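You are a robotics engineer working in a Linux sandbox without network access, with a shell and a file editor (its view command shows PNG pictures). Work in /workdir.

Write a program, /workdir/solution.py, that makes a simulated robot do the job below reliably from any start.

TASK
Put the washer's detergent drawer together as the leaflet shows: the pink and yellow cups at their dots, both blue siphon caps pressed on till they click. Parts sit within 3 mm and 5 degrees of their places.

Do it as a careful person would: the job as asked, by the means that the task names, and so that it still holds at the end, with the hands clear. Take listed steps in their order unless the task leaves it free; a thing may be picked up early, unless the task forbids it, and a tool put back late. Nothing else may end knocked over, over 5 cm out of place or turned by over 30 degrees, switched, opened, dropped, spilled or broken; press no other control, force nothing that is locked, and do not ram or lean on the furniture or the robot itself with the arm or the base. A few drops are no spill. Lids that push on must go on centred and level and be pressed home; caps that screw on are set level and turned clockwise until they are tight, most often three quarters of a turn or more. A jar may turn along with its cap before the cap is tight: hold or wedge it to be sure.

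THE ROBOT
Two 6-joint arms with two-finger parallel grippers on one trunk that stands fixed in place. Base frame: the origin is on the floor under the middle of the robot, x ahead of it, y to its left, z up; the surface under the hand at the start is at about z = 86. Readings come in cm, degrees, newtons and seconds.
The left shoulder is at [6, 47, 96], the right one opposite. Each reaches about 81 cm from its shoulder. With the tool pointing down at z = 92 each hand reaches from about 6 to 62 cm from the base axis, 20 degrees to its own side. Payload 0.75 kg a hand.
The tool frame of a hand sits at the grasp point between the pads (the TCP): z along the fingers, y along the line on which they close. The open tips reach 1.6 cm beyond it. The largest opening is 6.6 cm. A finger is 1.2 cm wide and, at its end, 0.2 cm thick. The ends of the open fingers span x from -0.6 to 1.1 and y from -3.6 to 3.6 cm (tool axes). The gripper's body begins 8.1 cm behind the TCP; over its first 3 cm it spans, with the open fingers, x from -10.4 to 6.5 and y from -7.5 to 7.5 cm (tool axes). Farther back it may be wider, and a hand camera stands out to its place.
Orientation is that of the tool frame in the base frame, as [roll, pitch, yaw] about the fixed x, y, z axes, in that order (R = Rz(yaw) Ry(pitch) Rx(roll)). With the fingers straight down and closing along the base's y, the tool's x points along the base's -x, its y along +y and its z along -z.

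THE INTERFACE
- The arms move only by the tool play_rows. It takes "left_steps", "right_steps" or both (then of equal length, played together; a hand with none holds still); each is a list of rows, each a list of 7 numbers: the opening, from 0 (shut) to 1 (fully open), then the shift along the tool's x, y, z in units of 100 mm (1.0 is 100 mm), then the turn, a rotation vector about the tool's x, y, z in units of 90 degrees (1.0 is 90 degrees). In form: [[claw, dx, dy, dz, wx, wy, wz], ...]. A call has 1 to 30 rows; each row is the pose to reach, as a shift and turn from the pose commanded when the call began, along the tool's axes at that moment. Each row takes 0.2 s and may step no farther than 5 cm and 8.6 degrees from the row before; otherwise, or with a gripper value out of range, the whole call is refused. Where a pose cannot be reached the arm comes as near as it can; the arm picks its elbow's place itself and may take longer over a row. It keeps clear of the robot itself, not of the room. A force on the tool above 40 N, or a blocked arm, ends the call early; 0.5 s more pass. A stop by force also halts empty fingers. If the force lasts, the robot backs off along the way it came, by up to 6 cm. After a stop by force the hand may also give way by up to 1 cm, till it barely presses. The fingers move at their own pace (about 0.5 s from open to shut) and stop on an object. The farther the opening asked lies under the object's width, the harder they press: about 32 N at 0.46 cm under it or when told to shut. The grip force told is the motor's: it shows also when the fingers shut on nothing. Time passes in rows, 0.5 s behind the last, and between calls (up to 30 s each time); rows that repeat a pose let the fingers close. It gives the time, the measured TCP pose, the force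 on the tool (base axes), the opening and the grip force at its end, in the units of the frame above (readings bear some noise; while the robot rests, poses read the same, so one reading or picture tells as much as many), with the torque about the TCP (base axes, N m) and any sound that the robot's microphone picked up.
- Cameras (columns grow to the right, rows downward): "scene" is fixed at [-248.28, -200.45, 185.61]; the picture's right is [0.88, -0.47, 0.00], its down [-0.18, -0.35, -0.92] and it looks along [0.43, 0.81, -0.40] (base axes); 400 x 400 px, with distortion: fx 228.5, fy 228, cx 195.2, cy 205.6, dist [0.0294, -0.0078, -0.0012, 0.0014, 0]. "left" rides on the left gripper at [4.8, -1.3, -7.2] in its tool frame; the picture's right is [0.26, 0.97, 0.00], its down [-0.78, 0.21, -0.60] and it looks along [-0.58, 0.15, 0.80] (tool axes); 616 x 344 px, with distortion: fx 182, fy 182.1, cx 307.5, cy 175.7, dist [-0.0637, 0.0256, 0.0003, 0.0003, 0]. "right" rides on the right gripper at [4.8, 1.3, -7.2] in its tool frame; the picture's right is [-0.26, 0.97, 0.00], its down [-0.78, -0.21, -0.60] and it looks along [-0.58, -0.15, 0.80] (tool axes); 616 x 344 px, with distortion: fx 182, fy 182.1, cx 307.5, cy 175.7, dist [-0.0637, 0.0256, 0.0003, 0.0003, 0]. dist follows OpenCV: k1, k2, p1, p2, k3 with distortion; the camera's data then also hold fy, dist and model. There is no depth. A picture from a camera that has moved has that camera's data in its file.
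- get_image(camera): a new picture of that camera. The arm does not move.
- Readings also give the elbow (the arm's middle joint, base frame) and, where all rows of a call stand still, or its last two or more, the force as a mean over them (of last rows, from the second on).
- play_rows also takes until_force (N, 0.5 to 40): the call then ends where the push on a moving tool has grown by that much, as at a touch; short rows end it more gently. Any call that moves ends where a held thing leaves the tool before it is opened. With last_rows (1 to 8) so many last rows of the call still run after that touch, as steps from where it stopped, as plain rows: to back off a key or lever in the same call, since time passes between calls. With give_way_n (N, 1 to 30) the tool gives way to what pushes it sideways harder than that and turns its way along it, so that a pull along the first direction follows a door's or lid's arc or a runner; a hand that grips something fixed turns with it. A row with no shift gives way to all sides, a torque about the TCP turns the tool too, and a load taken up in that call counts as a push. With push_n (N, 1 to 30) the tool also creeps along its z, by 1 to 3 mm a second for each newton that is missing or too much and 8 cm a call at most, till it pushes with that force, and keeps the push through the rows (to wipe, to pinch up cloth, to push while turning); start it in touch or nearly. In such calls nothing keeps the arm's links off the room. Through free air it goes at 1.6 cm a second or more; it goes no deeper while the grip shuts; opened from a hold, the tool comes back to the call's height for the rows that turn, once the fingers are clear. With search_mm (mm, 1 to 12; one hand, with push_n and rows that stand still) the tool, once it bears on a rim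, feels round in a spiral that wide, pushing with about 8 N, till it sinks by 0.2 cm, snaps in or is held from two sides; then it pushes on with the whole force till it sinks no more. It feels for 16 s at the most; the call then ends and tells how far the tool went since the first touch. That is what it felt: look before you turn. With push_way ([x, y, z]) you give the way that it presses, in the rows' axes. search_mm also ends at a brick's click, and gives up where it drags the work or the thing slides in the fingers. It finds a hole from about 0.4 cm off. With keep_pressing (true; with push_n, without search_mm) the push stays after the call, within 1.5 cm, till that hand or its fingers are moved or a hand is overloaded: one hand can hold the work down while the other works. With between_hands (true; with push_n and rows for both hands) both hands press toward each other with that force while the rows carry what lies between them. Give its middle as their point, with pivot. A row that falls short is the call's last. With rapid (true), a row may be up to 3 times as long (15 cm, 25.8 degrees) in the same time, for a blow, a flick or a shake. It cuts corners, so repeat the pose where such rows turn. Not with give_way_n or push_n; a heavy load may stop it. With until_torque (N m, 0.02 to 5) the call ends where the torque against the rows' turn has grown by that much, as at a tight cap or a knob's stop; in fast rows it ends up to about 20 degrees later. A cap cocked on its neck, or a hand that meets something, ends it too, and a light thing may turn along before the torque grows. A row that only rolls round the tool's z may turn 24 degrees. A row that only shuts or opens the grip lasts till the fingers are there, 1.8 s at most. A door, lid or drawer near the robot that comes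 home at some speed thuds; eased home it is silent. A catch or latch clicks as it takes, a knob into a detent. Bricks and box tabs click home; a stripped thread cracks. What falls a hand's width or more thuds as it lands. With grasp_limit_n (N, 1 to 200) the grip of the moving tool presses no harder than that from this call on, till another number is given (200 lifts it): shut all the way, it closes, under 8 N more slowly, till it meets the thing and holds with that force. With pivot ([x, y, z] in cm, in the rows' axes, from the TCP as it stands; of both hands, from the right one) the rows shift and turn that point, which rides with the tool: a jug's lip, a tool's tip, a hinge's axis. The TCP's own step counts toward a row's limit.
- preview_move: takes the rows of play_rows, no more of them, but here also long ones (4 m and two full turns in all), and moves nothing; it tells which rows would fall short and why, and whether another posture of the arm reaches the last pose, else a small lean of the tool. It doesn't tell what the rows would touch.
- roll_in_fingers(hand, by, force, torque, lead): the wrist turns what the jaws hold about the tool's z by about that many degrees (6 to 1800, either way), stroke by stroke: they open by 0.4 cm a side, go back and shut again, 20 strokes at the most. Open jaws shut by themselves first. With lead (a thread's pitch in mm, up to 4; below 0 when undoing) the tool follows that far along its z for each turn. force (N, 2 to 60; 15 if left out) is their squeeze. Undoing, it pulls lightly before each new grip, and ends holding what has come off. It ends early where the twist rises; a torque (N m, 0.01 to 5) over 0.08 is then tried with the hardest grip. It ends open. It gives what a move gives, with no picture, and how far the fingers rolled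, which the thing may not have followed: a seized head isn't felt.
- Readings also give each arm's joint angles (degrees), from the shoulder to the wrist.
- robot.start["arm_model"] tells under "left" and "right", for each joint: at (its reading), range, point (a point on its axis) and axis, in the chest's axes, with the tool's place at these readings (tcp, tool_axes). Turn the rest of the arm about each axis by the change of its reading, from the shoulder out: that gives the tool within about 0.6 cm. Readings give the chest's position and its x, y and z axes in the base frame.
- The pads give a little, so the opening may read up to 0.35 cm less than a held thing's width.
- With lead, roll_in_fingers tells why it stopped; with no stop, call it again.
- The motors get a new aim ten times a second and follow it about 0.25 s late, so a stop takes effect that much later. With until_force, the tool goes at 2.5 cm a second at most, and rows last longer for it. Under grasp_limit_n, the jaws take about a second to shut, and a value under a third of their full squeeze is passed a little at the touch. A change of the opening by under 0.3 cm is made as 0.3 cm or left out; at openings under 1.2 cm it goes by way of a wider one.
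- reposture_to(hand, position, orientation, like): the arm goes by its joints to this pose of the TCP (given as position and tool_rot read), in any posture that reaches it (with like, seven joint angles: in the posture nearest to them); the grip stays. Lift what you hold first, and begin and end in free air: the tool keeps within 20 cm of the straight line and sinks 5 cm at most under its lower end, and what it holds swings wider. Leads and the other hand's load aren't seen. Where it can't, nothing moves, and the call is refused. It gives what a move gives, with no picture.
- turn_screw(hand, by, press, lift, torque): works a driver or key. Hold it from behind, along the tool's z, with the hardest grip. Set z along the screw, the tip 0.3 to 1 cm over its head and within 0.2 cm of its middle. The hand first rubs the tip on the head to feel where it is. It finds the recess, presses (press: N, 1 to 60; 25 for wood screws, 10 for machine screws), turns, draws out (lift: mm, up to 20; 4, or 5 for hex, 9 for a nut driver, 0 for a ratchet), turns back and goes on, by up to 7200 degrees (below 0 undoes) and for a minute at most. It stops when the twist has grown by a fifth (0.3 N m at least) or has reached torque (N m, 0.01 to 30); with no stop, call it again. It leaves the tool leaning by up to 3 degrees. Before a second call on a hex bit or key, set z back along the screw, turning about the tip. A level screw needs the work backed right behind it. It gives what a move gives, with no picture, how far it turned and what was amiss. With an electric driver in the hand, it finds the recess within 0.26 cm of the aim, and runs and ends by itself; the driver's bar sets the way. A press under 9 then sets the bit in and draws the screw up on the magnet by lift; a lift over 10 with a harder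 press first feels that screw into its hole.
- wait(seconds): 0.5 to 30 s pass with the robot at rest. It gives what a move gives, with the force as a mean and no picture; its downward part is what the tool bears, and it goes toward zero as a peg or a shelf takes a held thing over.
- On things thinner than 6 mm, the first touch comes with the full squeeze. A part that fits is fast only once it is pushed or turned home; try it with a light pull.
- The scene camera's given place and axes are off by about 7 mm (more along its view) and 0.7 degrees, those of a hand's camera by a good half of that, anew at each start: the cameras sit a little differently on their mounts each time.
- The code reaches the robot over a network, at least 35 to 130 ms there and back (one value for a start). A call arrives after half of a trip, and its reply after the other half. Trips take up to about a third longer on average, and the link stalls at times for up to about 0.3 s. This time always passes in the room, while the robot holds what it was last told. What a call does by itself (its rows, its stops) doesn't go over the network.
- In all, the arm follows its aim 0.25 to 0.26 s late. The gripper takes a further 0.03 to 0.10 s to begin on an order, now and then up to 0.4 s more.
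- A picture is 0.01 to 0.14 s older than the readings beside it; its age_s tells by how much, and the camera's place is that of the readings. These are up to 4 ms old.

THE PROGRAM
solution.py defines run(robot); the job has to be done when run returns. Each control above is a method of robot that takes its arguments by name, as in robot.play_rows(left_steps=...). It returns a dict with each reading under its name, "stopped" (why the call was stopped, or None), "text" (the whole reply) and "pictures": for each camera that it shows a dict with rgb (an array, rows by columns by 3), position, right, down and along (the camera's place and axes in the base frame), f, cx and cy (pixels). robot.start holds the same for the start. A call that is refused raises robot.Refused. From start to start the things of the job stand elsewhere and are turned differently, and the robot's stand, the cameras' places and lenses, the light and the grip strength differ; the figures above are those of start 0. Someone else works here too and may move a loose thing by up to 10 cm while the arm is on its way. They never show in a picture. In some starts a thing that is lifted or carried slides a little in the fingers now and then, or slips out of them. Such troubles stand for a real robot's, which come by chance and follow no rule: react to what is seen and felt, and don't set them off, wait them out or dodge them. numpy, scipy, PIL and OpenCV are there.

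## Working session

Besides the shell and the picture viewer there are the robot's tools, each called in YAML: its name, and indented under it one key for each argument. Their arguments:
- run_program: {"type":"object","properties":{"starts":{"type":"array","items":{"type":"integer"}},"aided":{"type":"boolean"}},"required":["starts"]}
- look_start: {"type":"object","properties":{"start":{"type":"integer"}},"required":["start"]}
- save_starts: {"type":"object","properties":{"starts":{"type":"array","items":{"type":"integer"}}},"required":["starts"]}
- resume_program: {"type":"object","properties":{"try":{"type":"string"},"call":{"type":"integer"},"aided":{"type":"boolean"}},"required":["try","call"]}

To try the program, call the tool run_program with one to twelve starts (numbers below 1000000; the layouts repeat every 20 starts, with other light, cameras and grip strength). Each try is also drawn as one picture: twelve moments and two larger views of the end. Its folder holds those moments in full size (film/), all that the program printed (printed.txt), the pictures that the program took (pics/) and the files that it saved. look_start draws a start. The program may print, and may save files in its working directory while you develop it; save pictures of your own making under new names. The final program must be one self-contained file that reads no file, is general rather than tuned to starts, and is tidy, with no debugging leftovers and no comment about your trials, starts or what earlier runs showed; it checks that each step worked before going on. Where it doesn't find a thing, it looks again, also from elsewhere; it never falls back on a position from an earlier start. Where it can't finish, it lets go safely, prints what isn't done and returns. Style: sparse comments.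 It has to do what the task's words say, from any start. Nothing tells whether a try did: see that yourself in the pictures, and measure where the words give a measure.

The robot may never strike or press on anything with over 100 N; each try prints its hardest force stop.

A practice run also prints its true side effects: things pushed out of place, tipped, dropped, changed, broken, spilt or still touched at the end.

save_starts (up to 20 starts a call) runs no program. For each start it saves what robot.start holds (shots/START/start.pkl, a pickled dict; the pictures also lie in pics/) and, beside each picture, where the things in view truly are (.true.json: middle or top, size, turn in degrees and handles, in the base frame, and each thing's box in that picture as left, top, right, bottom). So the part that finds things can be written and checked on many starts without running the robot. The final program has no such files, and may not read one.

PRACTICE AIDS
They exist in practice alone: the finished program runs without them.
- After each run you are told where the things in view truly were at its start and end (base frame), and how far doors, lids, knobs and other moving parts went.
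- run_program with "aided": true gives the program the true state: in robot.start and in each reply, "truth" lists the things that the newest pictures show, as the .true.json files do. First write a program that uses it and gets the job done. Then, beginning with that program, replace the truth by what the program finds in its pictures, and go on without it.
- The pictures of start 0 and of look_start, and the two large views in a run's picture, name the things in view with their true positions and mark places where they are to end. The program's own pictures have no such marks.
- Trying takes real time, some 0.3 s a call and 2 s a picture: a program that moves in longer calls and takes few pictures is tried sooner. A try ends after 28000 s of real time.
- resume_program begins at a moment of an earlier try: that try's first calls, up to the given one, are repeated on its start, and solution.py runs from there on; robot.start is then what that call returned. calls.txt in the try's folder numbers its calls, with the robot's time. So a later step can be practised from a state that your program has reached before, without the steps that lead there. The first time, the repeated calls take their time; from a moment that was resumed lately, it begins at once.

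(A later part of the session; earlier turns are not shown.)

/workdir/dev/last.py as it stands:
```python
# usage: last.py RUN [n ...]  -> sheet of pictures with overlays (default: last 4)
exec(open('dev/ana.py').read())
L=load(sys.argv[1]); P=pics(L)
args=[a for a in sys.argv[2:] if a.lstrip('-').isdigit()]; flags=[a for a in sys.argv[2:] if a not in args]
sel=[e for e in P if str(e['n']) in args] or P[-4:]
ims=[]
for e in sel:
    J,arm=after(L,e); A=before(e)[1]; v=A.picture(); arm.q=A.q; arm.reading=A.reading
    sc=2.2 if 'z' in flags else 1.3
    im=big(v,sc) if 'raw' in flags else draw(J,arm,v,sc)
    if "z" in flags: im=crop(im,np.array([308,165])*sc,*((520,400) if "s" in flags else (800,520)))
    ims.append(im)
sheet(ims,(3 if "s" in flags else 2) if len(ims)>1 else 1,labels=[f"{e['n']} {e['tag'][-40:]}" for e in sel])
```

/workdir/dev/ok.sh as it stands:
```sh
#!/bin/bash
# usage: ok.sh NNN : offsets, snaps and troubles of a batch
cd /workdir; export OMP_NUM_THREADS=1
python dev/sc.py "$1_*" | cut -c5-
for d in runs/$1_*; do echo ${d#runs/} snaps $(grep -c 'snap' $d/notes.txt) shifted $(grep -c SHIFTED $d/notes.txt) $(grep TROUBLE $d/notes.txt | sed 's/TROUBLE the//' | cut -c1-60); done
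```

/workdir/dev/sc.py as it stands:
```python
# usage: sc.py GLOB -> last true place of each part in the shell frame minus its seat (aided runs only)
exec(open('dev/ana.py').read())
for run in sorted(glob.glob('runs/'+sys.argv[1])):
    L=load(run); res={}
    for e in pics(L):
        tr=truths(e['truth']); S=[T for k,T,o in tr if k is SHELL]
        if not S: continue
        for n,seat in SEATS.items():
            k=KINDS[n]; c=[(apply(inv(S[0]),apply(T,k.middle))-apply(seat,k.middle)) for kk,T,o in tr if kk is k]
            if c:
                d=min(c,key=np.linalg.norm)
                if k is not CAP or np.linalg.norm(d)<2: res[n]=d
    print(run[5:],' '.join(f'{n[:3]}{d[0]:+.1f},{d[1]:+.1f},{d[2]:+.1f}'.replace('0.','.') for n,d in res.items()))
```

run_program:
  starts: [109,110,111,112,113,114,115,116,117,118,119,123]
  aided: true

```text
start 109: the program ran to its end; ended at 602 s after 364 calls; force stops 0; side effects: none; picture: runs/035_start109/film.png
truly, at the start (base frame, cm): detergent drawer shell middle [43.2, 9.5, 88.6], turned -99.0 degrees; softener cup middle [28.0, 23.3, 87.7], turned -139.0 degrees; bleach cup middle [28.1, 12.1, 87.7], turned -83.0 degrees; liquid gate middle [30.8, -12.5, 89.4], turned -78.0 degrees; strainer plate middle [31.8, -17.0, 89.4], turned -78.0 degrees; cup cover middle [45.7, -12.5, 87.2], turned -90.0 degrees; front panel middle [39.7, -13.1, 89.5], turned 0.0 degrees; siphon cap middle [30.2, 1.7, 86.9], turned -108.0 degrees; siphon cap middle [29.9, -5.1, 86.9], turned 129.0 degrees; drying block middle [31.3, -14.7, 86.8], turned -78.0 degrees; detergent drawer leaflet middle [38.4, -43.7, 99.3], turned -90.0 degrees; wet hairbrush middle [56.0, -30.1, 87.6], turned -84.0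 degrees; battery tester middle [57.0, -1.0, 87.9], turned -90.0 degrees; denture middle [58.8, 12.2, 86.7], turned -75.0 degrees; thermometer button middle [55.0, 26.2, 87.9], slid to -0.0 (shut 0.0, open 0.4); dosing cup middle [64.0, -18.0, 88.0], turned -90.0 degrees
truly, at the end (base frame, cm): detergent drawer shell middle [35.0, 9.5, 88.6], turned 31.0 degrees; softener cup middle [28.3, 8.8, 88.1], turned 31.0 degrees; bleach cup middle [34.2, 12.3, 88.1], turned 31.0 degrees; liquid gate middle [35.2, 6.1, 89.4], turned 31.0 degrees; strainer plate middle [41.5, 16.7, 89.4], turned 31.0 degrees; cup cover middle [31.2, 10.6, 91.7], turned -149.0 degrees; front panel middle [24.8, 3.5, 89.5], turned 31.0 degrees; siphon cap middle [34.2, 12.3, 89.0], turned -45.0 degrees; siphon cap middle [28.3, 8.8, 89.0], turned -29.0 degrees; detergent drawer leaflet middle [38.4, -43.7, 99.3], turned -90.0 degrees; drying block middle [31.3, -14.8, 86.8], turned -78.0 degrees; water jug middle [58.6, 45.2, 94.0], turned -150.0 degrees; thermometer button middle [55.0, 26.2, 87.9], slid to -0.0 (shut 0.0, open 0.4); bath thermometer middle [55.0, 30.6, 86.8], turned -90.0 degrees; wet hairbrush middle [56.0, -30.1, 87.6], turned -84.0 degrees
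truly, parts that move: thermometer button slides from 0 (shut) to 4 (open) mm: -0 at the start, -0 to -0 on the way, -0 at the end; brush head turns from 0 (shut) to 360 (open) degrees: -0 at the start, -0 to -0 on the way, -0 at the end; top middle right bench drawer slides from 0 (shut) to 368 (open) mm: 0 at the start, 0 to 0 on the way, 0 at the end; toothbrush button slides from 0 (shut) to 4 (open) mm: -0 at the start, -0 to -0 on the way, -0 at the end; top right bench drawer slides from 0 (shut) to 368 (open) mm: 0 at the start, 0 to 0 on the way, 0 at the end
All parts are fitted.

start 110: the program ran to its end; ended at 617 s after 351 calls; force stops 0; side effects: none; picture: runs/035_start110/film.png
truly, at the start (base frame, cm): detergent drawer shell middle [43.7, 13.0, 88.6], turned -89.0 degrees; softener cup middle [32.7, 25.6, 87.7], turned -83.0 degrees; bleach cup middle [30.5, 14.9, 87.7], turned -61.0 degrees; liquid gate middle [30.4, -9.1, 89.4], turned -74.0 degrees; strainer plate middle [31.7, -13.5, 89.4], turned -74.0 degrees; cup cover middle [46.0, -11.0, 87.2], turned -87.0 degrees; front panel middle [38.2, -12.6, 89.5], turned -1.0 degrees; siphon cap middle [29.3, 2.2, 86.9], turned -30.0 degrees; siphon cap middle [32.3, -3.1, 86.9], turned -162.0 degrees; drying block middle [31.1, -11.3, 86.8], turned -74.0 degrees; bath thermometer middle [55.0, 30.6, 86.8], turned -90.0 degrees; battery tester middle [57.0, -1.0, 87.9], turned -90.0 degrees; denture middle [58.8, 12.2, 86.7], turned -75.0 degrees; brush head middle [68.8, 20.0, 107.5], turned to -0.0 degrees (shut 0.0, open 360.0); detergent drawer leaflet middle [36.8, -43.6, 99.3], turned -87.0 degrees; wet hairbrush middle [56.0, -30.1, 87.6], turned -84.0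 degrees
truly, at the end (base frame, cm): detergent drawer shell middle [29.7, 13.4, 88.6], turned 83.0 degrees; softener cup middle [26.2, 7.5, 88.1], turned 83.0 degrees; bleach cup middle [26.9, 14.5, 88.1], turned 83.0 degrees; liquid gate middle [32.5, 11.5, 89.4], turned -97.0 degrees; strainer plate middle [28.0, 22.9, 89.3], turned 83.0 degrees; cup cover middle [26.6, 11.0, 91.7], turned -96.0 degrees; front panel middle [28.4, 1.6, 89.5], turned 83.0 degrees; siphon cap middle [26.2, 7.5, 89.0], turned -71.0 degrees; siphon cap middle [26.9, 14.5, 89.0], turned -56.0 degrees; detergent drawer leaflet middle [36.8, -43.6, 99.3], turned -87.0 degrees; drying block middle [31.1, -11.2, 86.8], turned -74.0 degrees; water jug middle [58.6, 45.2, 94.0], turned -150.0 degrees; thermometer button middle [55.0, 26.2, 87.9], slid to -0.0 (shut 0.0, open 0.4); bath thermometer middle [55.0, 30.6, 86.8], turned -90.0 degrees; wet hairbrush middle [56.0, -30.1, 87.6], turned -84.0 degrees
truly, parts that move: brush head turns from 0 (shut) to 360 (open) degrees: -0 at the start, -0 to -0 on the way, -0 at the end; thermometer button slides from 0 (shut) to 4 (open) mm: -0 at the start, -0 to -0 on the way, -0 at the end; top middle right bench drawer slides from 0 (shut) to 368 (open) mm: 0 at the start, 0 to 0 on the way, 0 at the end; toothbrush button slides from 0 (shut) to 4 (open) mm: -0 at the start, -0 to -0 on the way, -0 at the end; top right bench drawer slides from 0 (shut) to 368 (open) mm: 0 at the start, 0 to 0 on the way, 0 at the end
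All parts are fitted.

start 111: the program ran to its end; ended at 692 s after 396 calls; force stops 0; side effects: none; picture: runs/035_start111/film.png
truly, at the start (base frame, cm): detergent drawer shell middle [49.0, 20.0, 88.6], turned -90.0 degrees; softener cup middle [36.0, 27.1, 87.7], turned -81.0 degrees; bleach cup middle [36.8, 19.0, 87.7], turned -110.0 degrees; liquid gate middle [36.1, -1.5, 89.4], turned -86.0 degrees; strainer plate middle [36.5, -6.1, 89.4], turned -86.0 degrees; cup cover middle [50.3, -7.7, 87.2], turned -90.0 degrees; front panel middle [43.1, -8.9, 89.5], turned -1.0 degrees; siphon cap middle [41.0, 3.6, 86.9], turned -18.0 degrees; siphon cap middle [29.3, 12.4, 86.9], turned -122.0 degrees; drying block middle [36.3, -3.8, 86.8], turned -86.0 degrees; bath thermometer middle [60.0, 35.6, 86.8], turned -90.0 degrees; denture middle [63.8, 17.2, 86.7], turned -75.0 degrees; battery tester middle [62.0, 4.0, 87.9], turned -90.0 degrees; brush head middle [73.8, 25.0, 107.5], turned to -0.0 degrees (shut 0.0, open 360.0); detergent drawer leaflet middle [42.7, -39.0, 99.3], turned -90.0 degrees; top middle right bench drawer middle [49.0, 13.4, 71.1], slid to 0.0 (shut 0.0, open 36.8)
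truly, at the end (base frame, cm): detergent drawer shell middle [48.1, 20.1, 88.6], turned -91.0 degrees; softener cup middle [51.0, 26.2, 88.1], turned -91.0 degrees; bleach cup middle [50.9, 19.2, 88.1], turned -91.0 degrees; liquid gate middle [45.1, 21.7, 89.4], turned -91.0 degrees; strainer plate middle [50.8, 10.8, 89.3], turned -91.0 degrees; cup cover middle [51.0, 22.6, 91.7], turned -91.0 degrees; front panel middle [48.2, 31.8, 89.5], turned -91.0 degrees; siphon cap middle [50.9, 19.2, 89.0], turned -125.0 degrees; siphon cap middle [51.0, 26.2, 89.0], turned 22.0 degrees; detergent drawer leaflet middle [42.7, -39.0, 99.3], turned -90.0 degrees
truly, parts that move: brush head turns from 0 (shut) to 360 (open) degrees: -0 at the start, -0 to -0 on the way, -0 at the end; top middle right bench drawer slides from 0 (shut) to 368 (open) mm: 0 at the start, 0 to 0 on the way, 0 at the end; toothbrush button slides from 0 (shut) to 4 (open) mm: -0 at the start, -0 to -0 on the way, -0 at the end; thermometer button slides from 0 (shut) to 4 (open) mm: -0 at the start, -0 to -0 on the way, -0 at the end; top right bench drawer slides from 0 (shut) to 368 (open) mm: 0 at the start, 0 to 0 on the way, 0 at the end
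All parts are fitted.

start 112: the program ran to its end; ended at 669 s after 374 calls; force stops 0; side effects: none; picture: runs/035_start112/film.png
truly, at the start (base frame, cm): detergent drawer shell middle [47.5, 12.0, 88.6], turned -91.0 degrees; softener cup middle [35.4, 29.4, 87.7], turned -120.0 degrees; bleach cup middle [35.0, 14.1, 87.7], turned -72.0 degrees; liquid gate middle [36.2, -11.7, 89.4], turned -89.0 degrees; strainer plate middle [36.3, -16.3, 89.4], turned -89.0 degrees; cup cover middle [50.7, -12.5, 87.2], turned -90.0 degrees; front panel middle [44.0, -11.9, 89.5], turned -6.0 degrees; siphon cap middle [34.6, 6.8, 86.9], turned 127.0 degrees; siphon cap middle [36.8, -3.0, 86.9], turned 6.0 degrees; drying block middle [36.3, -14.0, 86.8], turned -89.0 degrees; detergent drawer leaflet middle [43.4, -43.7, 99.3], turned -90.0 degrees; thermometer button middle [60.0, 26.2, 87.9], slid to -0.0 (shut 0.0, open 0.4); battery tester middle [62.0, -1.0, 87.9], turned -90.0 degrees; denture middle [63.8, 12.2, 86.7], turned -75.0 degrees; top middle right bench drawer middle [49.0, 8.4, 71.1], slid to 0.0 (shut 0.0, open 36.8); bath thermometer middle [60.0, 30.6, 86.8], turned -90.0 degrees
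truly, at the end (base frame, cm): detergent drawer shell middle [39.2, 8.6, 88.6], turned 13.0 degrees; softener cup middle [32.6, 9.9, 88.1], turned 13.0 degrees; bleach cup middle [39.4, 11.5, 88.1], turned 13.0 degrees; liquid gate middle [38.4, 5.3, 89.4], turned 13.0 degrees; strainer plate middle [47.6, 13.5, 89.3], turned 13.0 degrees; cup cover middle [36.1, 10.7, 91.7], turned 13.0 degrees; front panel middle [27.7, 5.9, 89.5], turned 13.0 degrees; siphon cap middle [32.6, 9.9, 89.0], turned -35.0 degrees; siphon cap middle [39.4, 11.5, 89.0], turned 3.0 degrees; detergent drawer leaflet middle [43.4, -43.7, 99.3], turned -90.0 degrees; drying block middle [36.2, -14.0, 86.8], turned -88.0 degrees
truly, parts that move: thermometer button slides from 0 (shut) to 4 (open) mm: -0 at the start, -0 to -0 on the way, -0 at the end; top middle right bench drawer slides from 0 (shut) to 368 (open) mm: 0 at the start, 0 to 0 on the way, 0 at the end; toothbrush button slides from 0 (shut) to 4 (open) mm: -0 at the start, -0 to -0 on the way, -0 at the end; top middle left bench drawer slides from 0 (shut) to 368 (open) mm: 0 at the start, 0 to 0 on the way, 0 at the end; brush head turns from 0 (shut) to 360 (open) degrees: -0 at the start, -0 to -0 on the way, -0 at the end; top right bench drawer slides from 0 (shut) to 368 (open) mm: 0 at the start, 0 to 0 on the way, 0 at the end
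All parts are fitted.

start 113: the program ran to its end; ended at 718 s after 407 calls; force stops 0; side effects: none; picture: runs/035_start113/film.png
truly, at the start (base frame, cm): detergent drawer shell middle [43.8, 8.4, 88.6], turned -94.0 degrees; softener cup middle [39.6, 24.5, 87.7], turned 80.0 degrees; bleach cup middle [31.3, 11.8, 87.7], turned -99.0 degrees; liquid gate middle [29.5, -19.0, 89.4], turned -95.0 degrees; strainer plate middle [29.1, -23.6, 89.4], turned -95.0 degrees; cup cover middle [45.6, -15.5, 87.2], turned -81.0 degrees; front panel middle [36.5, -17.1, 89.5], turned 6.0 degrees; siphon cap middle [32.3, 5.4, 86.9], turned -11.0 degrees; siphon cap middle [30.2, -10.2, 86.9], turned -59.0 degrees; drying block middle [29.3, -21.3, 86.8], turned -95.0 degrees; detergent drawer leaflet middle [38.5, -48.8, 99.3], turned -90.0 degrees; battery tester middle [57.0, -6.0, 87.9], turned -90.0 degrees; wet hairbrush middle [56.0, -35.1, 87.6], turned -84.0 degrees; dosing cup middle [64.0, -23.0, 88.0], turned -90.0 degrees; bath thermometer middle [55.0, 25.6, 86.8], turned -90.0 degrees; denture middle [58.8, 7.2, 86.7], turned -75.0 degrees
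truly, at the end (base frame, cm): detergent drawer shell middle [33.4, 2.1, 88.6], turned 1.0 degrees; softener cup middle [27.2, 4.9, 88.1], turned -179.0 degrees; bleach cup middle [34.1, 5.1, 88.1], turned -179.0 degrees; liquid gate middle [31.8, -0.9, 89.3], turned 1.0 degrees; strainer plate middle [42.6, 5.2, 89.3], turned 1.0 degrees; cup cover middle [30.7, 5.0, 91.7], turned 1.0 degrees; front panel middle [21.6, 1.9, 89.5], turned 1.0 degrees; siphon cap middle [34.1, 5.1, 89.0], turned -53.0 degrees; siphon cap middle [27.2, 4.9, 89.0], turned 147.0 degrees; detergent drawer leaflet middle [38.5, -48.8, 99.3], turned -90.0 degrees; drying block middle [29.2, -21.6, 86.8], turned -95.0 degrees; water jug middle [58.6, 40.2, 94.0], turned -150.0 degrees; wet hairbrush middle [56.0, -35.1, 87.6], turned -84.0 degrees; bath thermometer middle [55.0, 25.6, 86.8], turned -90.0 degrees
truly, parts that move: brush head turns from 0 (shut) to 360 (open) degrees: -0 at the start, -0 to -0 on the way, -0 at the end; top middle right bench drawer slides from 0 (shut) to 368 (open) mm: 0 at the start, 0 to 0 on the way, 0 at the end; thermometer button slides from 0 (shut) to 4 (open) mm: -0 at the start, -0 to -0 on the way, -0 at the end; toothbrush button slides from 0 (shut) to 4 (open) mm: -0 at the start, -0 to -0 on the way, -0 at the end; top right bench drawer slides from 0 (shut) to 368 (open) mm: 0 at the start, 0 to 0 on the way, 0 at the end; top middle left bench drawer slides from 0 (shut) to 368 (open) mm: 0 at the start, 0 to 0 on the way, 0 at the end
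All parts are fitted.

start 114: the program ran to its end; ended at 702 s after 382 calls; force stops 0; side effects: none; picture: runs/035_start114/film.png
truly, at the start (base frame, cm): detergent drawer shell middle [49.2, 5.9, 88.6], turned -91.0 degrees; softener cup middle [36.1, 19.3, 87.7], turned -11.0 degrees; bleach cup middle [32.6, 10.2, 87.7], turned 135.0 degrees; liquid gate middle [34.9, -16.0, 89.4], turned -89.0 degrees; strainer plate middle [35.0, -20.6, 89.4], turned -89.0 degrees; cup cover middle [50.7, -17.8, 87.2], turned -93.0 degrees; front panel middle [43.2, -18.1, 89.5], turned 6.0 degrees; siphon cap middle [35.2, 1.2, 86.9], turned -155.0 degrees; siphon cap middle [35.9, -8.6, 86.9], turned 49.0 degrees; drying block middle [34.9, -18.3, 86.8], turned -89.0 degrees; detergent drawer leaflet middle [43.8, -48.4, 99.3], turned -90.0 degrees; battery tester middle [62.0, -6.0, 87.9], turned -90.0 degrees; denture middle [63.8, 7.2, 86.7], turned -75.0 degrees; bath thermometer middle [60.0, 25.6, 86.8], turned -90.0 degrees; top middle right bench drawer middle [49.0, 3.4, 71.1], slid to 0.0 (shut 0.0, open 36.8); wet hairbrush middle [61.0, -35.1, 87.6], turned -84.0 degrees
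truly, at the end (base frame, cm): detergent drawer shell middle [37.7, -4.1, 88.6], turned -178.0 degrees; softener cup middle [44.0, -6.6, 88.1], turned 2.0 degrees; bleach cup middle [37.0, -6.9, 88.1], turned 2.0 degrees; liquid gate middle [39.1, -1.0, 89.4], turned 2.0 degrees; strainer plate middle [28.5, -7.3, 89.3], turned -178.0 degrees; cup cover middle [40.4, -6.8, 91.7], turned 2.0 degrees; front panel middle [49.5, -3.6, 89.5], turned -178.0 degrees; siphon cap middle [44.0, -6.6, 89.0], turned 139.0 degrees; siphon cap middle [37.0, -6.9, 89.0], turned 117.0 degrees; detergent drawer leaflet middle [43.8, -48.4, 99.3], turned -90.0 degrees; drying block middle [34.9, -18.6, 86.8], turned -89.0 degrees
truly, parts that move: top middle right bench drawer slides from 0 (shut) to 368 (open) mm: 0 at the start, 0 to 0 on the way, 0 at the end; thermometer button slides from 0 (shut) to 4 (open) mm: -0 at the start, -0 to -0 on the way, -0 at the end; toothbrush button slides from 0 (shut) to 4 (open) mm: -0 at the start, -0 to -0 on the way, -0 at the end; brush head turns from 0 (shut) to 360 (open) degrees: -0 at the start, -0 to -0 on the way, -0 at the end; top right bench drawer slides from 0 (shut) to 368 (open) mm: 0 at the start, 0 to 0 on the way, 0 at the end
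All parts are fitted.

start 115: the program ran to its end; ended at 494 s after 311 calls; force stops 0; side effects: none; picture: runs/035_start115/film.png
truly, at the start (base frame, cm): detergent drawer shell middle [41.7, 14.0, 88.6], turned -86.0 degrees; softener cup middle [34.8, 31.1, 87.7], turned -52.0 degrees; bleach cup middle [29.8, 20.1, 87.7], turned -152.0 degrees; liquid gate middle [33.1, -11.1, 89.4], turned -102.0 degrees; strainer plate middle [32.2, -15.6, 89.4], turned -102.0 degrees; cup cover middle [52.0, -12.1, 87.2], turned -176.0 degrees; front panel middle [39.7, -9.3, 89.5], turned 178.0 degrees; siphon cap middle [29.0, 14.0, 87.8], turned -85.0 degrees; siphon cap middle [27.5, -0.1, 86.9], turned 113.0 degrees; drying block middle [32.7, -13.3, 86.8], turned -102.0 degrees; bath thermometer middle [55.0, 30.6, 86.8], turned -90.0 degrees; denture middle [58.8, 12.2, 86.7], turned -75.0 degrees; battery tester middle [57.0, -1.0, 87.9], turned -90.0 degrees; brush head middle [68.8, 20.0, 107.5], turned to -0.0 degrees (shut 0.0, open 360.0); detergent drawer leaflet middle [36.0, -41.3, 99.3], turned -89.0 degrees; top middle right bench drawer middle [44.0, 8.4, 71.1], slid to 0.0 (shut 0.0, open 36.8)
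truly, at the end (base frame, cm): detergent drawer shell middle [29.7, 8.7, 88.6], turned -96.0 degrees; softener cup middle [33.1, 14.5, 88.1], turned -96.0 degrees; bleach cup middle [32.4, 7.6, 88.1], turned -96.0 degrees; liquid gate middle [26.8, 10.5, 89.4], turned 84.0 degrees; strainer plate middle [31.7, -0.8, 89.3], turned -96.0 degrees; cup cover middle [32.8, 10.9, 91.7], turned -96.0 degrees; front panel middle [30.9, 20.3, 89.5], turned -96.0 degrees; siphon cap middle [32.4, 7.6, 89.0], turned -30.0 degrees; siphon cap middle [33.1, 14.5, 89.0], turned -124.0 degrees; detergent drawer leaflet middle [36.0, -41.3, 99.3], turned -89.0 degrees; drying block middle [32.6, -13.5, 86.8], turned -102.0 degrees; water jug middle [58.6, 45.2, 94.0], turned -150.0 degrees; bath thermometer middle [55.0, 30.6, 86.8], turned -90.0 degrees
truly, parts that move: brush head turns from 0 (shut) to 360 (open) degrees: -0 at the start, -0 to -0 on the way, -0 at the end; top middle right bench drawer slides from 0 (shut) to 368 (open) mm: 0 at the start, 0 to 0 on the way, 0 at the end; thermometer button slides from 0 (shut) to 4 (open) mm: -0 at the start, -0 to -0 on the way, -0 at the end; top middle left bench drawer slides from 0 (shut) to 368 (open) mm: 0 at the start, 0 to 0 on the way, 0 at the end; toothbrush button slides from 0 (shut) to 4 (open) mm: -0 at the start, -0 to -0 on the way, -0 at the end; top right bench drawer slides from 0 (shut) to 368 (open) mm: 0 at the start, 0 to 0 on the way, 0 at the end
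All parts are fitted.

start 116: the program ran to its end; ended at 548 s after 339 calls; force stops 0; side effects: none; picture: runs/035_start116/film.png
truly, at the start (base frame, cm): detergent drawer shell middle [42.8, 16.8, 88.6], turned -94.0 degrees; softener cup middle [30.7, 29.0, 87.7], turned -120.0 degrees; bleach cup middle [30.5, 13.6, 87.7], turned -90.0 degrees; liquid gate middle [32.0, -12.8, 89.4], turned -90.0 degrees; strainer plate middle [32.1, -17.4, 89.4], turned -90.0 degrees; cup cover middle [45.9, -11.4, 87.2], turned -92.0 degrees; front panel middle [39.1, -11.8, 89.5], turned 5.0 degrees; siphon cap middle [27.2, 3.0, 87.8], turned -98.0 degrees; siphon cap middle [32.8, -4.3, 86.9], turned -139.0 degrees; drying block middle [32.0, -15.1, 86.8], turned -90.0 degrees; battery tester middle [57.0, -1.0, 87.9], turned -90.0 degrees; denture middle [58.8, 12.2, 86.7], turned -75.0 degrees; detergent drawer leaflet middle [38.4, -43.7, 99.3], turned -90.0 degrees; bath thermometer middle [55.0, 30.6, 86.8], turned -90.0 degrees; top middle right bench drawer middle [44.0, 8.4, 71.1], slid to 0.0 (shut 0.0, open 36.8); brush head middle [68.8, 20.0, 107.5], turned to -0.0 degrees (shut 0.0, open 360.0)
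truly, at the end (base frame, cm): detergent drawer shell middle [29.2, 5.9, 88.6], turned -95.0 degrees; softener cup middle [32.4, 11.9, 88.1], turned -94.0 degrees; bleach cup middle [31.9, 4.9, 88.1], turned -95.0 degrees; liquid gate middle [26.2, 7.7, 89.4], turned -95.0 degrees; strainer plate middle [31.3, -3.5, 89.3], turned -95.0 degrees; cup cover middle [32.2, 8.4, 91.7], turned 85.0 degrees; front panel middle [30.1, 17.7, 89.5], turned -95.0 degrees; siphon cap middle [32.4, 11.9, 89.0], turned -97.0 degrees; siphon cap middle [31.9, 4.9, 89.0], turned -148.0 degrees; detergent drawer leaflet middle [38.4, -43.7, 99.3], turned -90.0 degrees; drying block middle [32.0, -15.1, 86.8], turned -89.0 degrees; water jug middle [58.6, 45.2, 94.0], turned -150.0 degrees; bath thermometer middle [55.0, 30.6, 86.8], turned -90.0 degrees; wet hairbrush middle [56.0, -30.1, 87.6], turned -84.0 degrees
truly, parts that move: top middle right bench drawer slides from 0 (shut) to 368 (open) mm: 0 at the start, 0 to 0 on the way, 0 at the end; brush head turns from 0 (shut) to 360 (open) degrees: -0 at the start, -0 to -0 on the way, -0 at the end; thermometer button slides from 0 (shut) to 4 (open) mm: -0 at the start, -0 to -0 on the way, -0 at the end; toothbrush button slides from 0 (shut) to 4 (open) mm: -0 at the start, -0 to -0 on the way, -0 at the end; top middle left bench drawer slides from 0 (shut) to 368 (open) mm: 0 at the start, 0 to 0 on the way, 0 at the end; top right bench drawer slides from 0 (shut) to 368 (open) mm: 0 at the start, 0 to 0 on the way, 0 at the end
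All parts are fitted.

start 117: the program ran to its end; ended at 565 s after 344 calls; force stops 0; side effects: none; picture: runs/035_start117/film.png
truly, at the start (base frame, cm): detergent drawer shell middle [44.8, 10.9, 88.6], turned -92.0 degrees; softener cup middle [37.8, 29.6, 87.7], turned 121.0 degrees; bleach cup middle [31.7, 14.1, 87.7], turned -71.0 degrees; liquid gate middle [29.9, -12.9, 89.4], turned -88.0 degrees; strainer plate middle [30.1, -17.5, 89.4], turned -88.0 degrees; cup cover middle [45.7, -12.5, 87.2], turned -90.0 degrees; front panel middle [38.5, -13.2, 89.5], turned 0.0 degrees; siphon cap middle [25.7, 5.1, 86.9], turned -179.0 degrees; siphon cap middle [31.1, -3.8, 86.9], turned 127.0 degrees; drying block middle [30.0, -15.2, 86.8], turned -88.0 degrees; detergent drawer leaflet middle [37.9, -43.4, 99.3], turned -86.0 degrees; battery tester middle [57.0, -1.0, 87.9], turned -90.0 degrees; denture middle [58.8, 12.2, 86.7], turned -75.0 degrees; bath thermometer middle [55.0, 30.6, 86.8], turned -90.0 degrees; wet hairbrush middle [56.0, -30.1, 87.6], turned -84.0 degrees; brush head middle [68.8, 20.0, 107.5], turned to -0.0 degrees (shut 0.0, open 360.0)
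truly, at the end (base frame, cm): detergent drawer shell middle [27.9, 5.7, 88.6], turned -92.0 degrees; softener cup middle [31.1, 11.7, 88.1], turned 88.0 degrees; bleach cup middle [30.7, 4.8, 88.1], turned -93.0 degrees; liquid gate middle [25.0, 7.4, 89.4], turned -92.0 degrees; strainer plate middle [30.4, -3.6, 89.3], turned -93.0 degrees; cup cover middle [30.9, 8.2, 91.7], turned 87.0 degrees; front panel middle [28.5, 17.5, 89.5], turned -92.0 degrees; siphon cap middle [30.7, 4.8, 89.0], turned -57.0 degrees; siphon cap middle [31.1, 11.7, 89.0], turned -95.0 degrees; detergent drawer leaflet middle [37.9, -43.4, 99.3], turned -86.0 degrees; drying block middle [30.0, -15.2, 86.8], turned -89.0 degrees; water jug middle [58.6, 45.2, 94.0], turned -150.0 degrees; bath thermometer middle [55.0, 30.6, 86.8], turned -90.0 degrees; wet hairbrush middle [56.0, -30.1, 87.6], turned -84.0 degrees
truly, parts that move: brush head turns from 0 (shut) to 360 (open) degrees: -0 at the start, -0 to -0 on the way, -0 at the end; thermometer button slides from 0 (shut) to 4 (open) mm: -0 at the start, -0 to -0 on the way, -0 at the end; top middle right bench drawer slides from 0 (shut) to 368 (open) mm: 0 at the start, 0 to 0 on the way, 0 at the end; top middle left bench drawer slides from 0 (shut) to 368 (open) mm: 0 at the start, 0 to 0 on the way, 0 at the end; toothbrush button slides from 0 (shut) to 4 (open) mm: -0 at the start, -0 to -0 on the way, -0 at the end; top right bench drawer slides from 0 (shut) to 368 (open) mm: 0 at the start, 0 to 0 on the way, 0 at the end
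All parts are fitted.

start 118: the program ran to its end; ended at 551 s after 326 calls; force stops 0; side effects: none; picture: runs/035_start118/film.png
truly, at the start (base frame, cm): detergent drawer shell middle [48.8, 16.1, 88.6], turned -83.0 degrees; softener cup middle [37.7, 35.8, 87.7], turned -16.0 degrees; bleach cup middle [36.2, 19.6, 87.7], turned 89.0 degrees; liquid gate middle [35.4, -2.4, 89.4], turned -79.0 degrees; strainer plate middle [36.3, -6.9, 89.4], turned -79.0 degrees; cup cover middle [50.7, -7.5, 87.2], turned -90.0 degrees; front panel middle [43.4, -6.9, 89.5], turned -7.0 degrees; siphon cap middle [37.4, 9.6, 87.8], turned -73.0 degrees; siphon cap middle [34.4, 5.5, 86.9], turned 173.0 degrees; drying block middle [35.9, -4.7, 86.8], turned -79.0 degrees; denture middle [63.8, 17.2, 86.7], turned -75.0 degrees; bath thermometer middle [60.0, 35.6, 86.8], turned -90.0 degrees; detergent drawer leaflet middle [40.3, -38.6, 99.3], turned -92.0 degrees; battery tester middle [62.0, 4.0, 87.9], turned -90.0 degrees; top middle right bench drawer middle [49.0, 13.4, 71.1], slid to 0.0 (shut 0.0, open 36.8); brush head middle [73.8, 25.0, 107.5], turned to -0.0 degrees (shut 0.0, open 360.0)
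truly, at the end (base frame, cm): detergent drawer shell middle [48.7, 15.8, 88.6], turned -82.0 degrees; softener cup middle [50.7, 22.3, 88.1], turned 98.0 degrees; bleach cup middle [51.6, 15.3, 88.1], turned 98.0 degrees; liquid gate middle [45.5, 17.0, 89.4], turned -83.0 degrees; strainer plate middle [52.8, 7.0, 89.3], turned -83.0 degrees; cup cover middle [51.2, 18.8, 91.7], turned -83.0 degrees; front panel middle [47.2, 27.5, 89.5], turned -83.0 degrees; siphon cap middle [50.7, 22.3, 89.0], turned 12.0 degrees; siphon cap middle [51.6, 15.3, 89.0], turned -148.0 degrees; detergent drawer leaflet middle [40.3, -38.6, 99.3], turned -92.0 degrees
truly, parts that move: top middle right bench drawer slides from 0 (shut) to 368 (open) mm: 0 at the start, 0 to 0 on the way, 0 at the end; brush head turns from 0 (shut) to 360 (open) degrees: -0 at the start, -0 to -0 on the way, -0 at the end; top middle left bench drawer slides from 0 (shut) to 368 (open) mm: 0 at the start, 0 to 0 on the way, 0 at the end; thermometer button slides from 0 (shut) to 4 (open) mm: -0 at the start, -0 to -0 on the way, -0 at the end; toothbrush button slides from 0 (shut) to 4 (open) mm: -0 at the start, -0 to -0 on the way, -0 at the end; top right bench drawer slides from 0 (shut) to 368 (open) mm: 0 at the start, 0 to 0 on the way, 0 at the end; dispenser lid turns from 0 (shut) to 105 (open) degrees: -0 at the start, -0 to -0 on the way, -0 at the end
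All parts are fitted.

start 119: the program ran to its end; ended at 587 s after 348 calls; force stops 0; side effects: none; picture: runs/035_start119/film.png
truly, at the start (base frame, cm): detergent drawer shell middle [54.0, 16.7, 88.6], turned -83.0 degrees; softener cup middle [41.3, 30.2, 87.7], turned -102.0 degrees; bleach cup middle [38.7, 20.8, 87.7], turned -73.0 degrees; liquid gate middle [38.5, -5.0, 89.4], turned -88.0 degrees; strainer plate middle [38.6, -9.6, 89.4], turned -88.0 degrees; cup cover middle [61.5, -6.1, 87.2], turned -178.0 degrees; front panel middle [47.1, -4.1, 89.5], turned -2.0 degrees; siphon cap middle [38.0, 6.4, 86.9], turned 131.0 degrees; siphon cap middle [37.8, 12.0, 86.9], turned -125.0 degrees; drying block middle [38.5, -7.3, 86.8], turned -88.0 degrees; detergent drawer leaflet middle [47.2, -37.1, 99.3], turned -90.0 degrees; bath thermometer middle [65.0, 35.6, 86.8], turned -90.0 degrees; denture middle [68.8, 17.2, 86.7], turned -75.0 degrees; top middle right bench drawer middle [54.0, 13.4, 71.1], slid to 0.0 (shut 0.0, open 36.8); battery tester middle [67.0, 4.0, 87.9], turned -90.0 degrees
truly, at the end (base frame, cm): detergent drawer shell middle [47.2, 16.3, 88.6], turned -33.0 degrees; softener cup middle [43.5, 22.1, 88.1], turned -33.0 degrees; bleach cup middle [49.4, 18.2, 88.1], turned -33.0 degrees; liquid gate middle [44.2, 14.6, 89.4], turned -33.0 degrees; strainer plate middle [56.5, 13.7, 89.3], turned -33.0 degrees; cup cover middle [46.5, 20.1, 91.7], turned -33.0 degrees; front panel middle [37.3, 22.7, 89.5], turned -33.0 degrees; siphon cap middle [43.5, 22.1, 89.0], turned -81.0 degrees; siphon cap middle [49.4, 18.2, 89.0], turned -70.0 degrees; detergent drawer leaflet middle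 [47.2, -37.1, 99.3], turned -90.0 degrees
truly, parts that move: top middle right bench drawer slides from 0 (shut) to 368 (open) mm: 0 at the start, 0 to 0 on the way, 0 at the end; thermometer button slides from 0 (shut) to 4 (open) mm: -0 at the start, -0 to -0 on the way, -0 at the end; toothbrush button slides from 0 (shut) to 4 (open) mm: -0 at the start, -0 to -0 on the way, -0 at the end; brush head turns from 0 (shut) to 360 (open) degrees: -0 at the start, -0 to -0 on the way, -0 at the end; top right bench drawer slides from 0 (shut) to 368 (open) mm: 0 at the start, 0 to 0 on the way, 0 at the end
All parts are fitted.

start 123: the program ran to its end; ended at 651 s after 381 calls; force stops 0; side effects: none; picture: runs/035_start123/film.png
truly, at the start (base frame, cm): detergent drawer shell middle [43.2, 16.2, 88.6], turned -101.0 degrees; softener cup middle [27.5, 30.0, 87.7], turned 29.0 degrees; bleach cup middle [28.9, 19.0, 87.7], turned 61.0 degrees; liquid gate middle [31.5, -12.1, 89.4], turned -104.0 degrees; strainer plate middle [30.4, -16.6, 89.4], turned -104.0 degrees; cup cover middle [44.4, -12.0, 87.2], turned -91.0 degrees; front panel middle [37.9, -5.1, 89.5], turned 1.0 degrees; siphon cap middle [27.3, 4.0, 86.9], turned -110.0 degrees; siphon cap middle [28.7, -4.8, 86.9], turned 147.0 degrees; drying block middle [30.9, -14.4, 86.8], turned -104.0 degrees; bath thermometer middle [55.0, 30.6, 86.8], turned -90.0 degrees; brush head middle [68.8, 20.0, 107.5], turned to -0.0 degrees (shut 0.0, open 360.0); denture middle [58.8, 12.2, 86.7], turned -75.0 degrees; water jug middle [58.6, 45.2, 94.0], turned -150.0 degrees; battery tester middle [57.0, -1.0, 87.9], turned -90.0 degrees; electric toothbrush middle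 [70.0, 20.0, 97.2], turned -90.0 degrees
truly, at the end (base frame, cm): detergent drawer shell middle [43.6, 16.6, 88.6], turned -101.0 degrees; softener cup middle [47.5, 22.1, 88.1], turned 79.0 degrees; bleach cup middle [46.1, 15.3, 88.1], turned 79.0 degrees; liquid gate middle [40.9, 18.7, 89.4], turned -101.0 degrees; strainer plate middle [44.6, 6.9, 89.3], turned 79.0 degrees; cup cover middle [46.9, 18.6, 91.7], turned 79.0 degrees; front panel middle [45.8, 28.2, 89.5], turned -101.0 degrees; siphon cap middle [46.1, 15.3, 89.0], turned 52.0 degrees; siphon cap middle [47.5, 22.1, 89.0], turned 125.0 degrees; detergent drawer leaflet middle [39.4, -43.3, 99.3], turned -91.0 degrees; drying block middle [31.0, -14.4, 86.8], turned -104.0 degrees; water jug middle [58.6, 45.2, 94.0], turned -150.0 degrees; thermometer button middle [55.0, 26.2, 87.9], slid to -0.0 (shut 0.0, open 0.4); bath thermometer middle [55.0, 30.6, 86.8], turned -90.0 degrees; wet hairbrush middle [56.0, -30.1, 87.6], turned -84.0 degrees
truly, parts that move: brush head turns from 0 (shut) to 360 (open) degrees: -0 at the start, -0 to -0 on the way, -0 at the end; thermometer button slides from 0 (shut) to 4 (open) mm: -0 at the start, -0 to -0 on the way, -0 at the end; top middle right bench drawer slides from 0 (shut) to 368 (open) mm: 0 at the start, 0 to 0 on the way, 0 at the end; toothbrush button slides from 0 (shut) to 4 (open) mm: -0 at the start, -0 to -0 on the way, -0 at the end; top right bench drawer slides from 0 (shut) to 368 (open) mm: 0 at the start, 0 to 0 on the way, 0 at the end; next dose button slides from 0 (shut) to 4 (open) mm: -0 at the start, -0 to -0 on the way, -0 at the end
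All parts are fitted.
```

```bash
cd /workdir; dev/ok.sh 035 2>&1 | cut -c1-240; cat dev/final.py
```

```text
start109 pin+.0,+.0,+.1 yel-.1,-.0,+.1 cov-.0,+.1,+.0 gat-.1,-.0,+.1 str+.1,-.0,+.1 pan-.1,+.1,+.0 cap+.0,+.0,-.2 cap-.1,-.0,-.2
start110 pin-.1,-.1,+.1 yel-.1,+.1,+.1 cov-.1,-.1,+.0 gat-.0,-.0,+.1 str+.1,-.0,+.1 pan-.1,-.1,+.0 cap-.1,-.1,-.2 cap-.1,+.1,-.2
start111 pin+.0,-.1,+.1 yel+.0,-.0,+.1 cov+.1,+.0,+.0 gat-.0,-.0,+.1 str+.1,+.0,+.1 pan+.1,-.1,+.0 cap+.0,-.1,-.2 cap+.0,-.0,-.2
start112 pin+.0,-.1,+.1 yel-.0,-.1,+.1 cov+.1,-.1,+.0 gat-.0,-.0,+.1 str+.1,+.0,+.1 pan-.1,-.0,+.0 cap+.0,-.1,-.2 cap-.0,-.1,-.2
start113 pin-.0,+.1,+.1 yel-.1,+.1,+.1 cov+.0,+.1,+.0 gat-.2,+.0,+.1 str+.1,+.1,+.1 pan-.1,+.0,+.0 cap-.0,+.1,-.2 cap-.1,+.1,-.2
start114 pin-.1,-.1,+.1 yel-.1,-.1,+.1 cov+.0,-.1,+.0 gat-.0,-.0,+.1 str+.2,+.0,+.1 pan-.1,-.1,+.0 cap-.1,-.1,-.2 cap-.1,-.1,-.2
start115 pin+.0,-.1,+.1 yel-.0,-.0,+.1 cov+.1,+.0,+.0 gat+.0,-.1,+.1 str+.1,+.1,+.1 pan+.1,-.0,+.0 cap+.0,-.1,-.2 cap-.0,-.0,-.2
start116 pin-.1,-.2,+.1 yel-.1,-.1,+.1 cov-.1,-.1,+.0 gat-.0,-.1,+.1 str+.0,+.1,+.1 pan-.1,-.1,+.0 cap-.1,-.2,-.2 cap-.1,-.1,-.2
start117 pin+.0,+.1,+.1 yel-.0,-.0,+.1 cov+.0,+.1,+.0 gat-.1,+.0,+.1 str+.1,-.0,+.1 pan-.1,+.2,+.0 cap+.0,+.1,-.2 cap-.0,-.0,-.2
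start118 pin-.0,+.0,+.1 yel+.0,-.0,+.1 cov+.0,+.0,+.0 gat-.1,-.0,+.1 str+.1,-.0,+.1 pan-.0,+.1,+.0 cap-.0,+.0,-.2 cap+.0,-.0,-.2
start119 pin-.1,-.0,+.1 yel-.0,-.1,+.1 cov-.0,-.0,+.0 gat-.1,-.1,+.1 str+.1,+.0,+.1 pan-.0,-.0,+.0 cap-.1,-.0,-.2 cap-.0,-.1,-.2
start123 pin+.0,-.1,+.1 yel-.1,-.1,+.1 cov+.1,+.0,+.0 gat-.0,-.1,+.1 str+.2,-.0,+.1 pan-.1,-.1,+.0 cap+.0,-.1,-.2 cap-.1,-.1,-.2
035_start109 snaps 2 shifted 0
035_start110 snaps 2 shifted 0
035_start111 snaps 2 shifted 0
035_start112 snaps 2 shifted 0
035_start113 snaps 2 shifted 0 [56] yellow is not where it was
035_start114 snaps 2 shifted 0
035_start115 snaps 2 shifted 0
035_start116 snaps 2 shifted 0 [55] yellow is not where it was
035_start117 snaps 2 shifted 0
035_start118 snaps 2 shifted 0
035_start119 snaps 2 shifted 0
035_start123 snaps 2 shifted 0 [55] yellow is not where it was
# builds the clean solution.py (or the file named) from src
import glob,re,sys,ast
out=(sys.argv+['solution.py'])[1]
text=''.join(open(f).read() for f in sorted(glob.glob('/workdir/src/*.py')))
text=''.join(l for l in text.splitlines(True) if not re.match(r'\s*(thing\.fallen and )?(note|mark)\(',l))
text+='\n\ndef run(robot):\n    Job(robot).work()\n'
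assert not re.search(r'\b(note|mark)\(',text)
open(out,'w').write(text); tree=ast.parse(text)
for f in ast.walk(tree):
    if isinstance(f,ast.FunctionDef):
        N=[n for n in ast.walk(f) if isinstance(n,ast.Name)]
        u={n.id for n in N if isinstance(n.ctx,ast.Store)}|{a.arg for a in f.args.args}
        u-={n.id for n in N if isinstance(n.ctx,ast.Load)}|{'_','self'}
        if u: print('unused in',f.name,u)
names=[n.name for n in ast.walk(tree) if isinstance(n,(ast.FunctionDef,ast.ClassDef))]+[a.asname or a.name for n in tree.body if isinstance(n,(ast.Import,ast.ImportFrom)) for a in n.names]+[t.id for n in tree.body if isinstance(n,ast.Assign) for g in n.targets for t in ast.walk(g) if isinstance(t,ast.Name)]
print('once:',[n for n in set(names) if len(re.findall(r'\b'+n+r'\b',text))<2])
print(len(text.splitlines()),'lines, longest',max(map(len,text.splitlines())))
```

View /workdir/runs/035_start113/film.png

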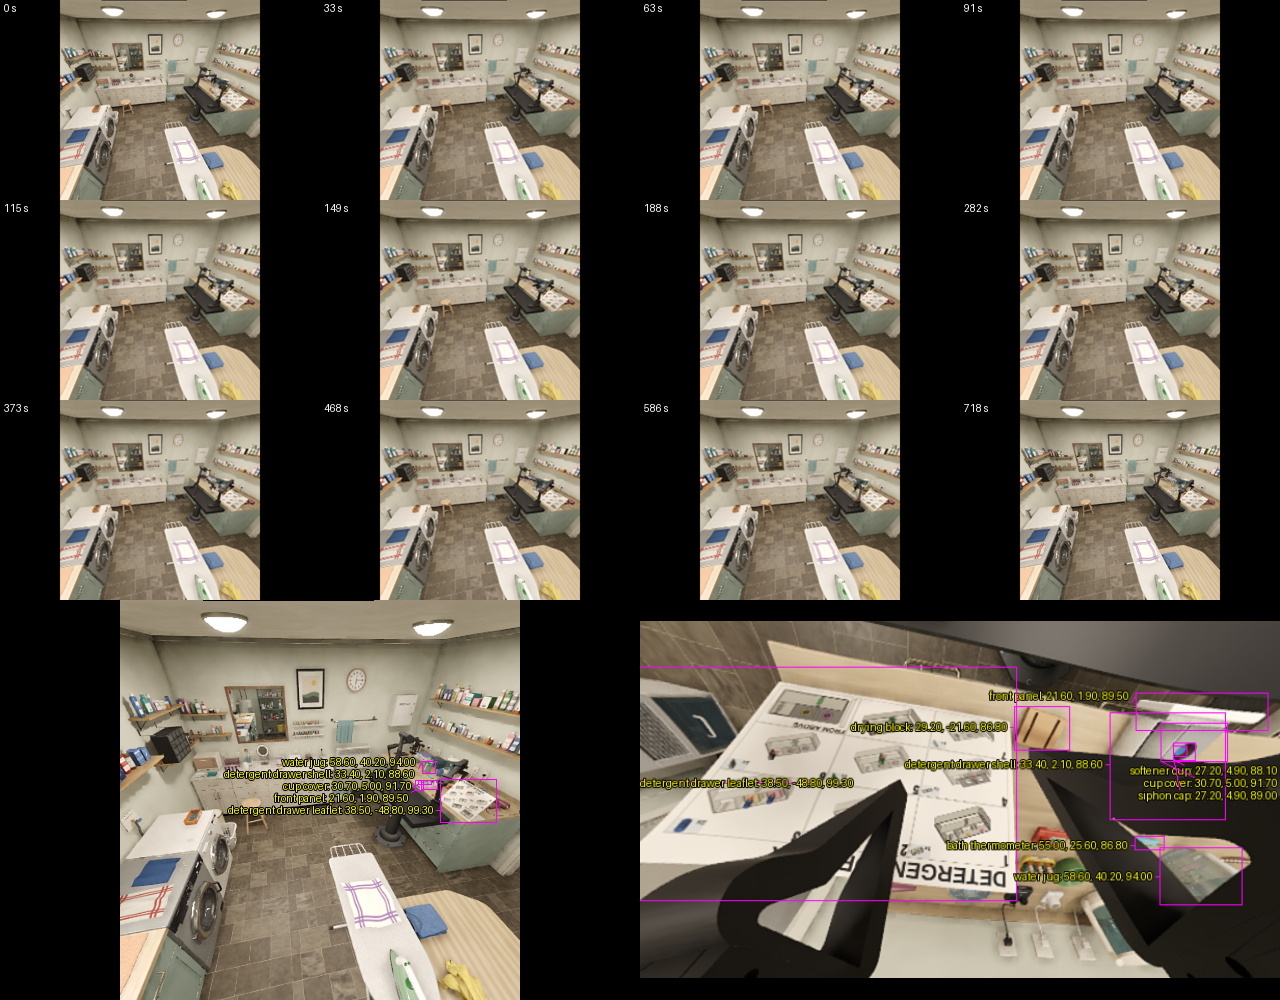

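```bash
cd /workdir && export OMP_NUM_THREADS=1 && grep -h FIELD runs/035_start113/notes.txt; grep -n "^PANEL" -B1 -A5 src/f_parts.py | cut -c1-220; grep -E "panel|REVIEW" runs/035_start113/notes.txt | tail -8 | cut -c1-120; python dev/last.py 035_start113 raw
```

```text
[19] FIELD 22.21 49.65 49.65 24.46
112-GATE, STRAINER = plate('green', 5.3), plate('pale', 5.6)
113:PANEL = Kind(Shape('pale', [[-1.17, 0.25, -7, 7, 0, 7], [0.25, 1.15, -5.28, 5.28, 5.2, 5.45], [0.25, 1.15, 3.55, 5.28, 0, 5.2],
114-                            [0.25, 1.15, -5.28, -3.55, 0, 5.2], [-1.21, -1.17, -4, 4, 0.7, 2.8]], bevel=[0.22, 0.02, 0.02, 0.02, 0]),
115-             [Grasp([-0.45, 0, 6.6 + abs(tilt) / 300], turn, 1.4, tilt) for turn in (90, 270) for tilt in range(-20, 41, 5)] +
116-             [Grasp([1.05, y, 3.6], 0, 1.73, tilt, twist, 0.15, 3) for y in (-4.415, 4.415) for tilt in (-48, -70, -90) for twist in (0, 180)],
117-             turns=[0], slack=1.15, force=28, toppled=[rot(Y, -90), rot(Y, 90)], twins=[shift(-0.9 * X) @ spin(180)])
118-BLOCK = Kind(Shape('brown', [slab(8, 6.6, 0, 1.7)]), twins=[spin(90)])
[395] look ['passed', 'go'] shell 0.62 [ 0.09  0.   -0.02 -0.07 -0.06  0.05] panel 0.46 [ 0.01 -0.02 -0.02 -0.17 -0.05  
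[395] GO panel [0 0 0] miss [-0.01 -0.12  0.15] [-0.06  0.07 -0.27] F 5.10
[397] MARK next panel
[399] look ['advance', 'sits'] panel 0.68 [ 0.13 -0.12  0.22 -0.19 -2.46 -0.06]
[399] SITS panel 0.68 [ 0.15 -0.03  0.39 -0.   -2.53 -0.06] 0.67
[402] look ['advance', 'sits'] panel 0.53 [ 0.14  0.08 -0.2  -0.91 -1.34 -0.27]
[402] SITS panel 0.53 [ 0.28  0.02  0.15 -1.06 -3.86 -0.36] 0.34
[406] REVIEW cover 0.61 gate 0.51 strainer 0.59 panel 0.57
```

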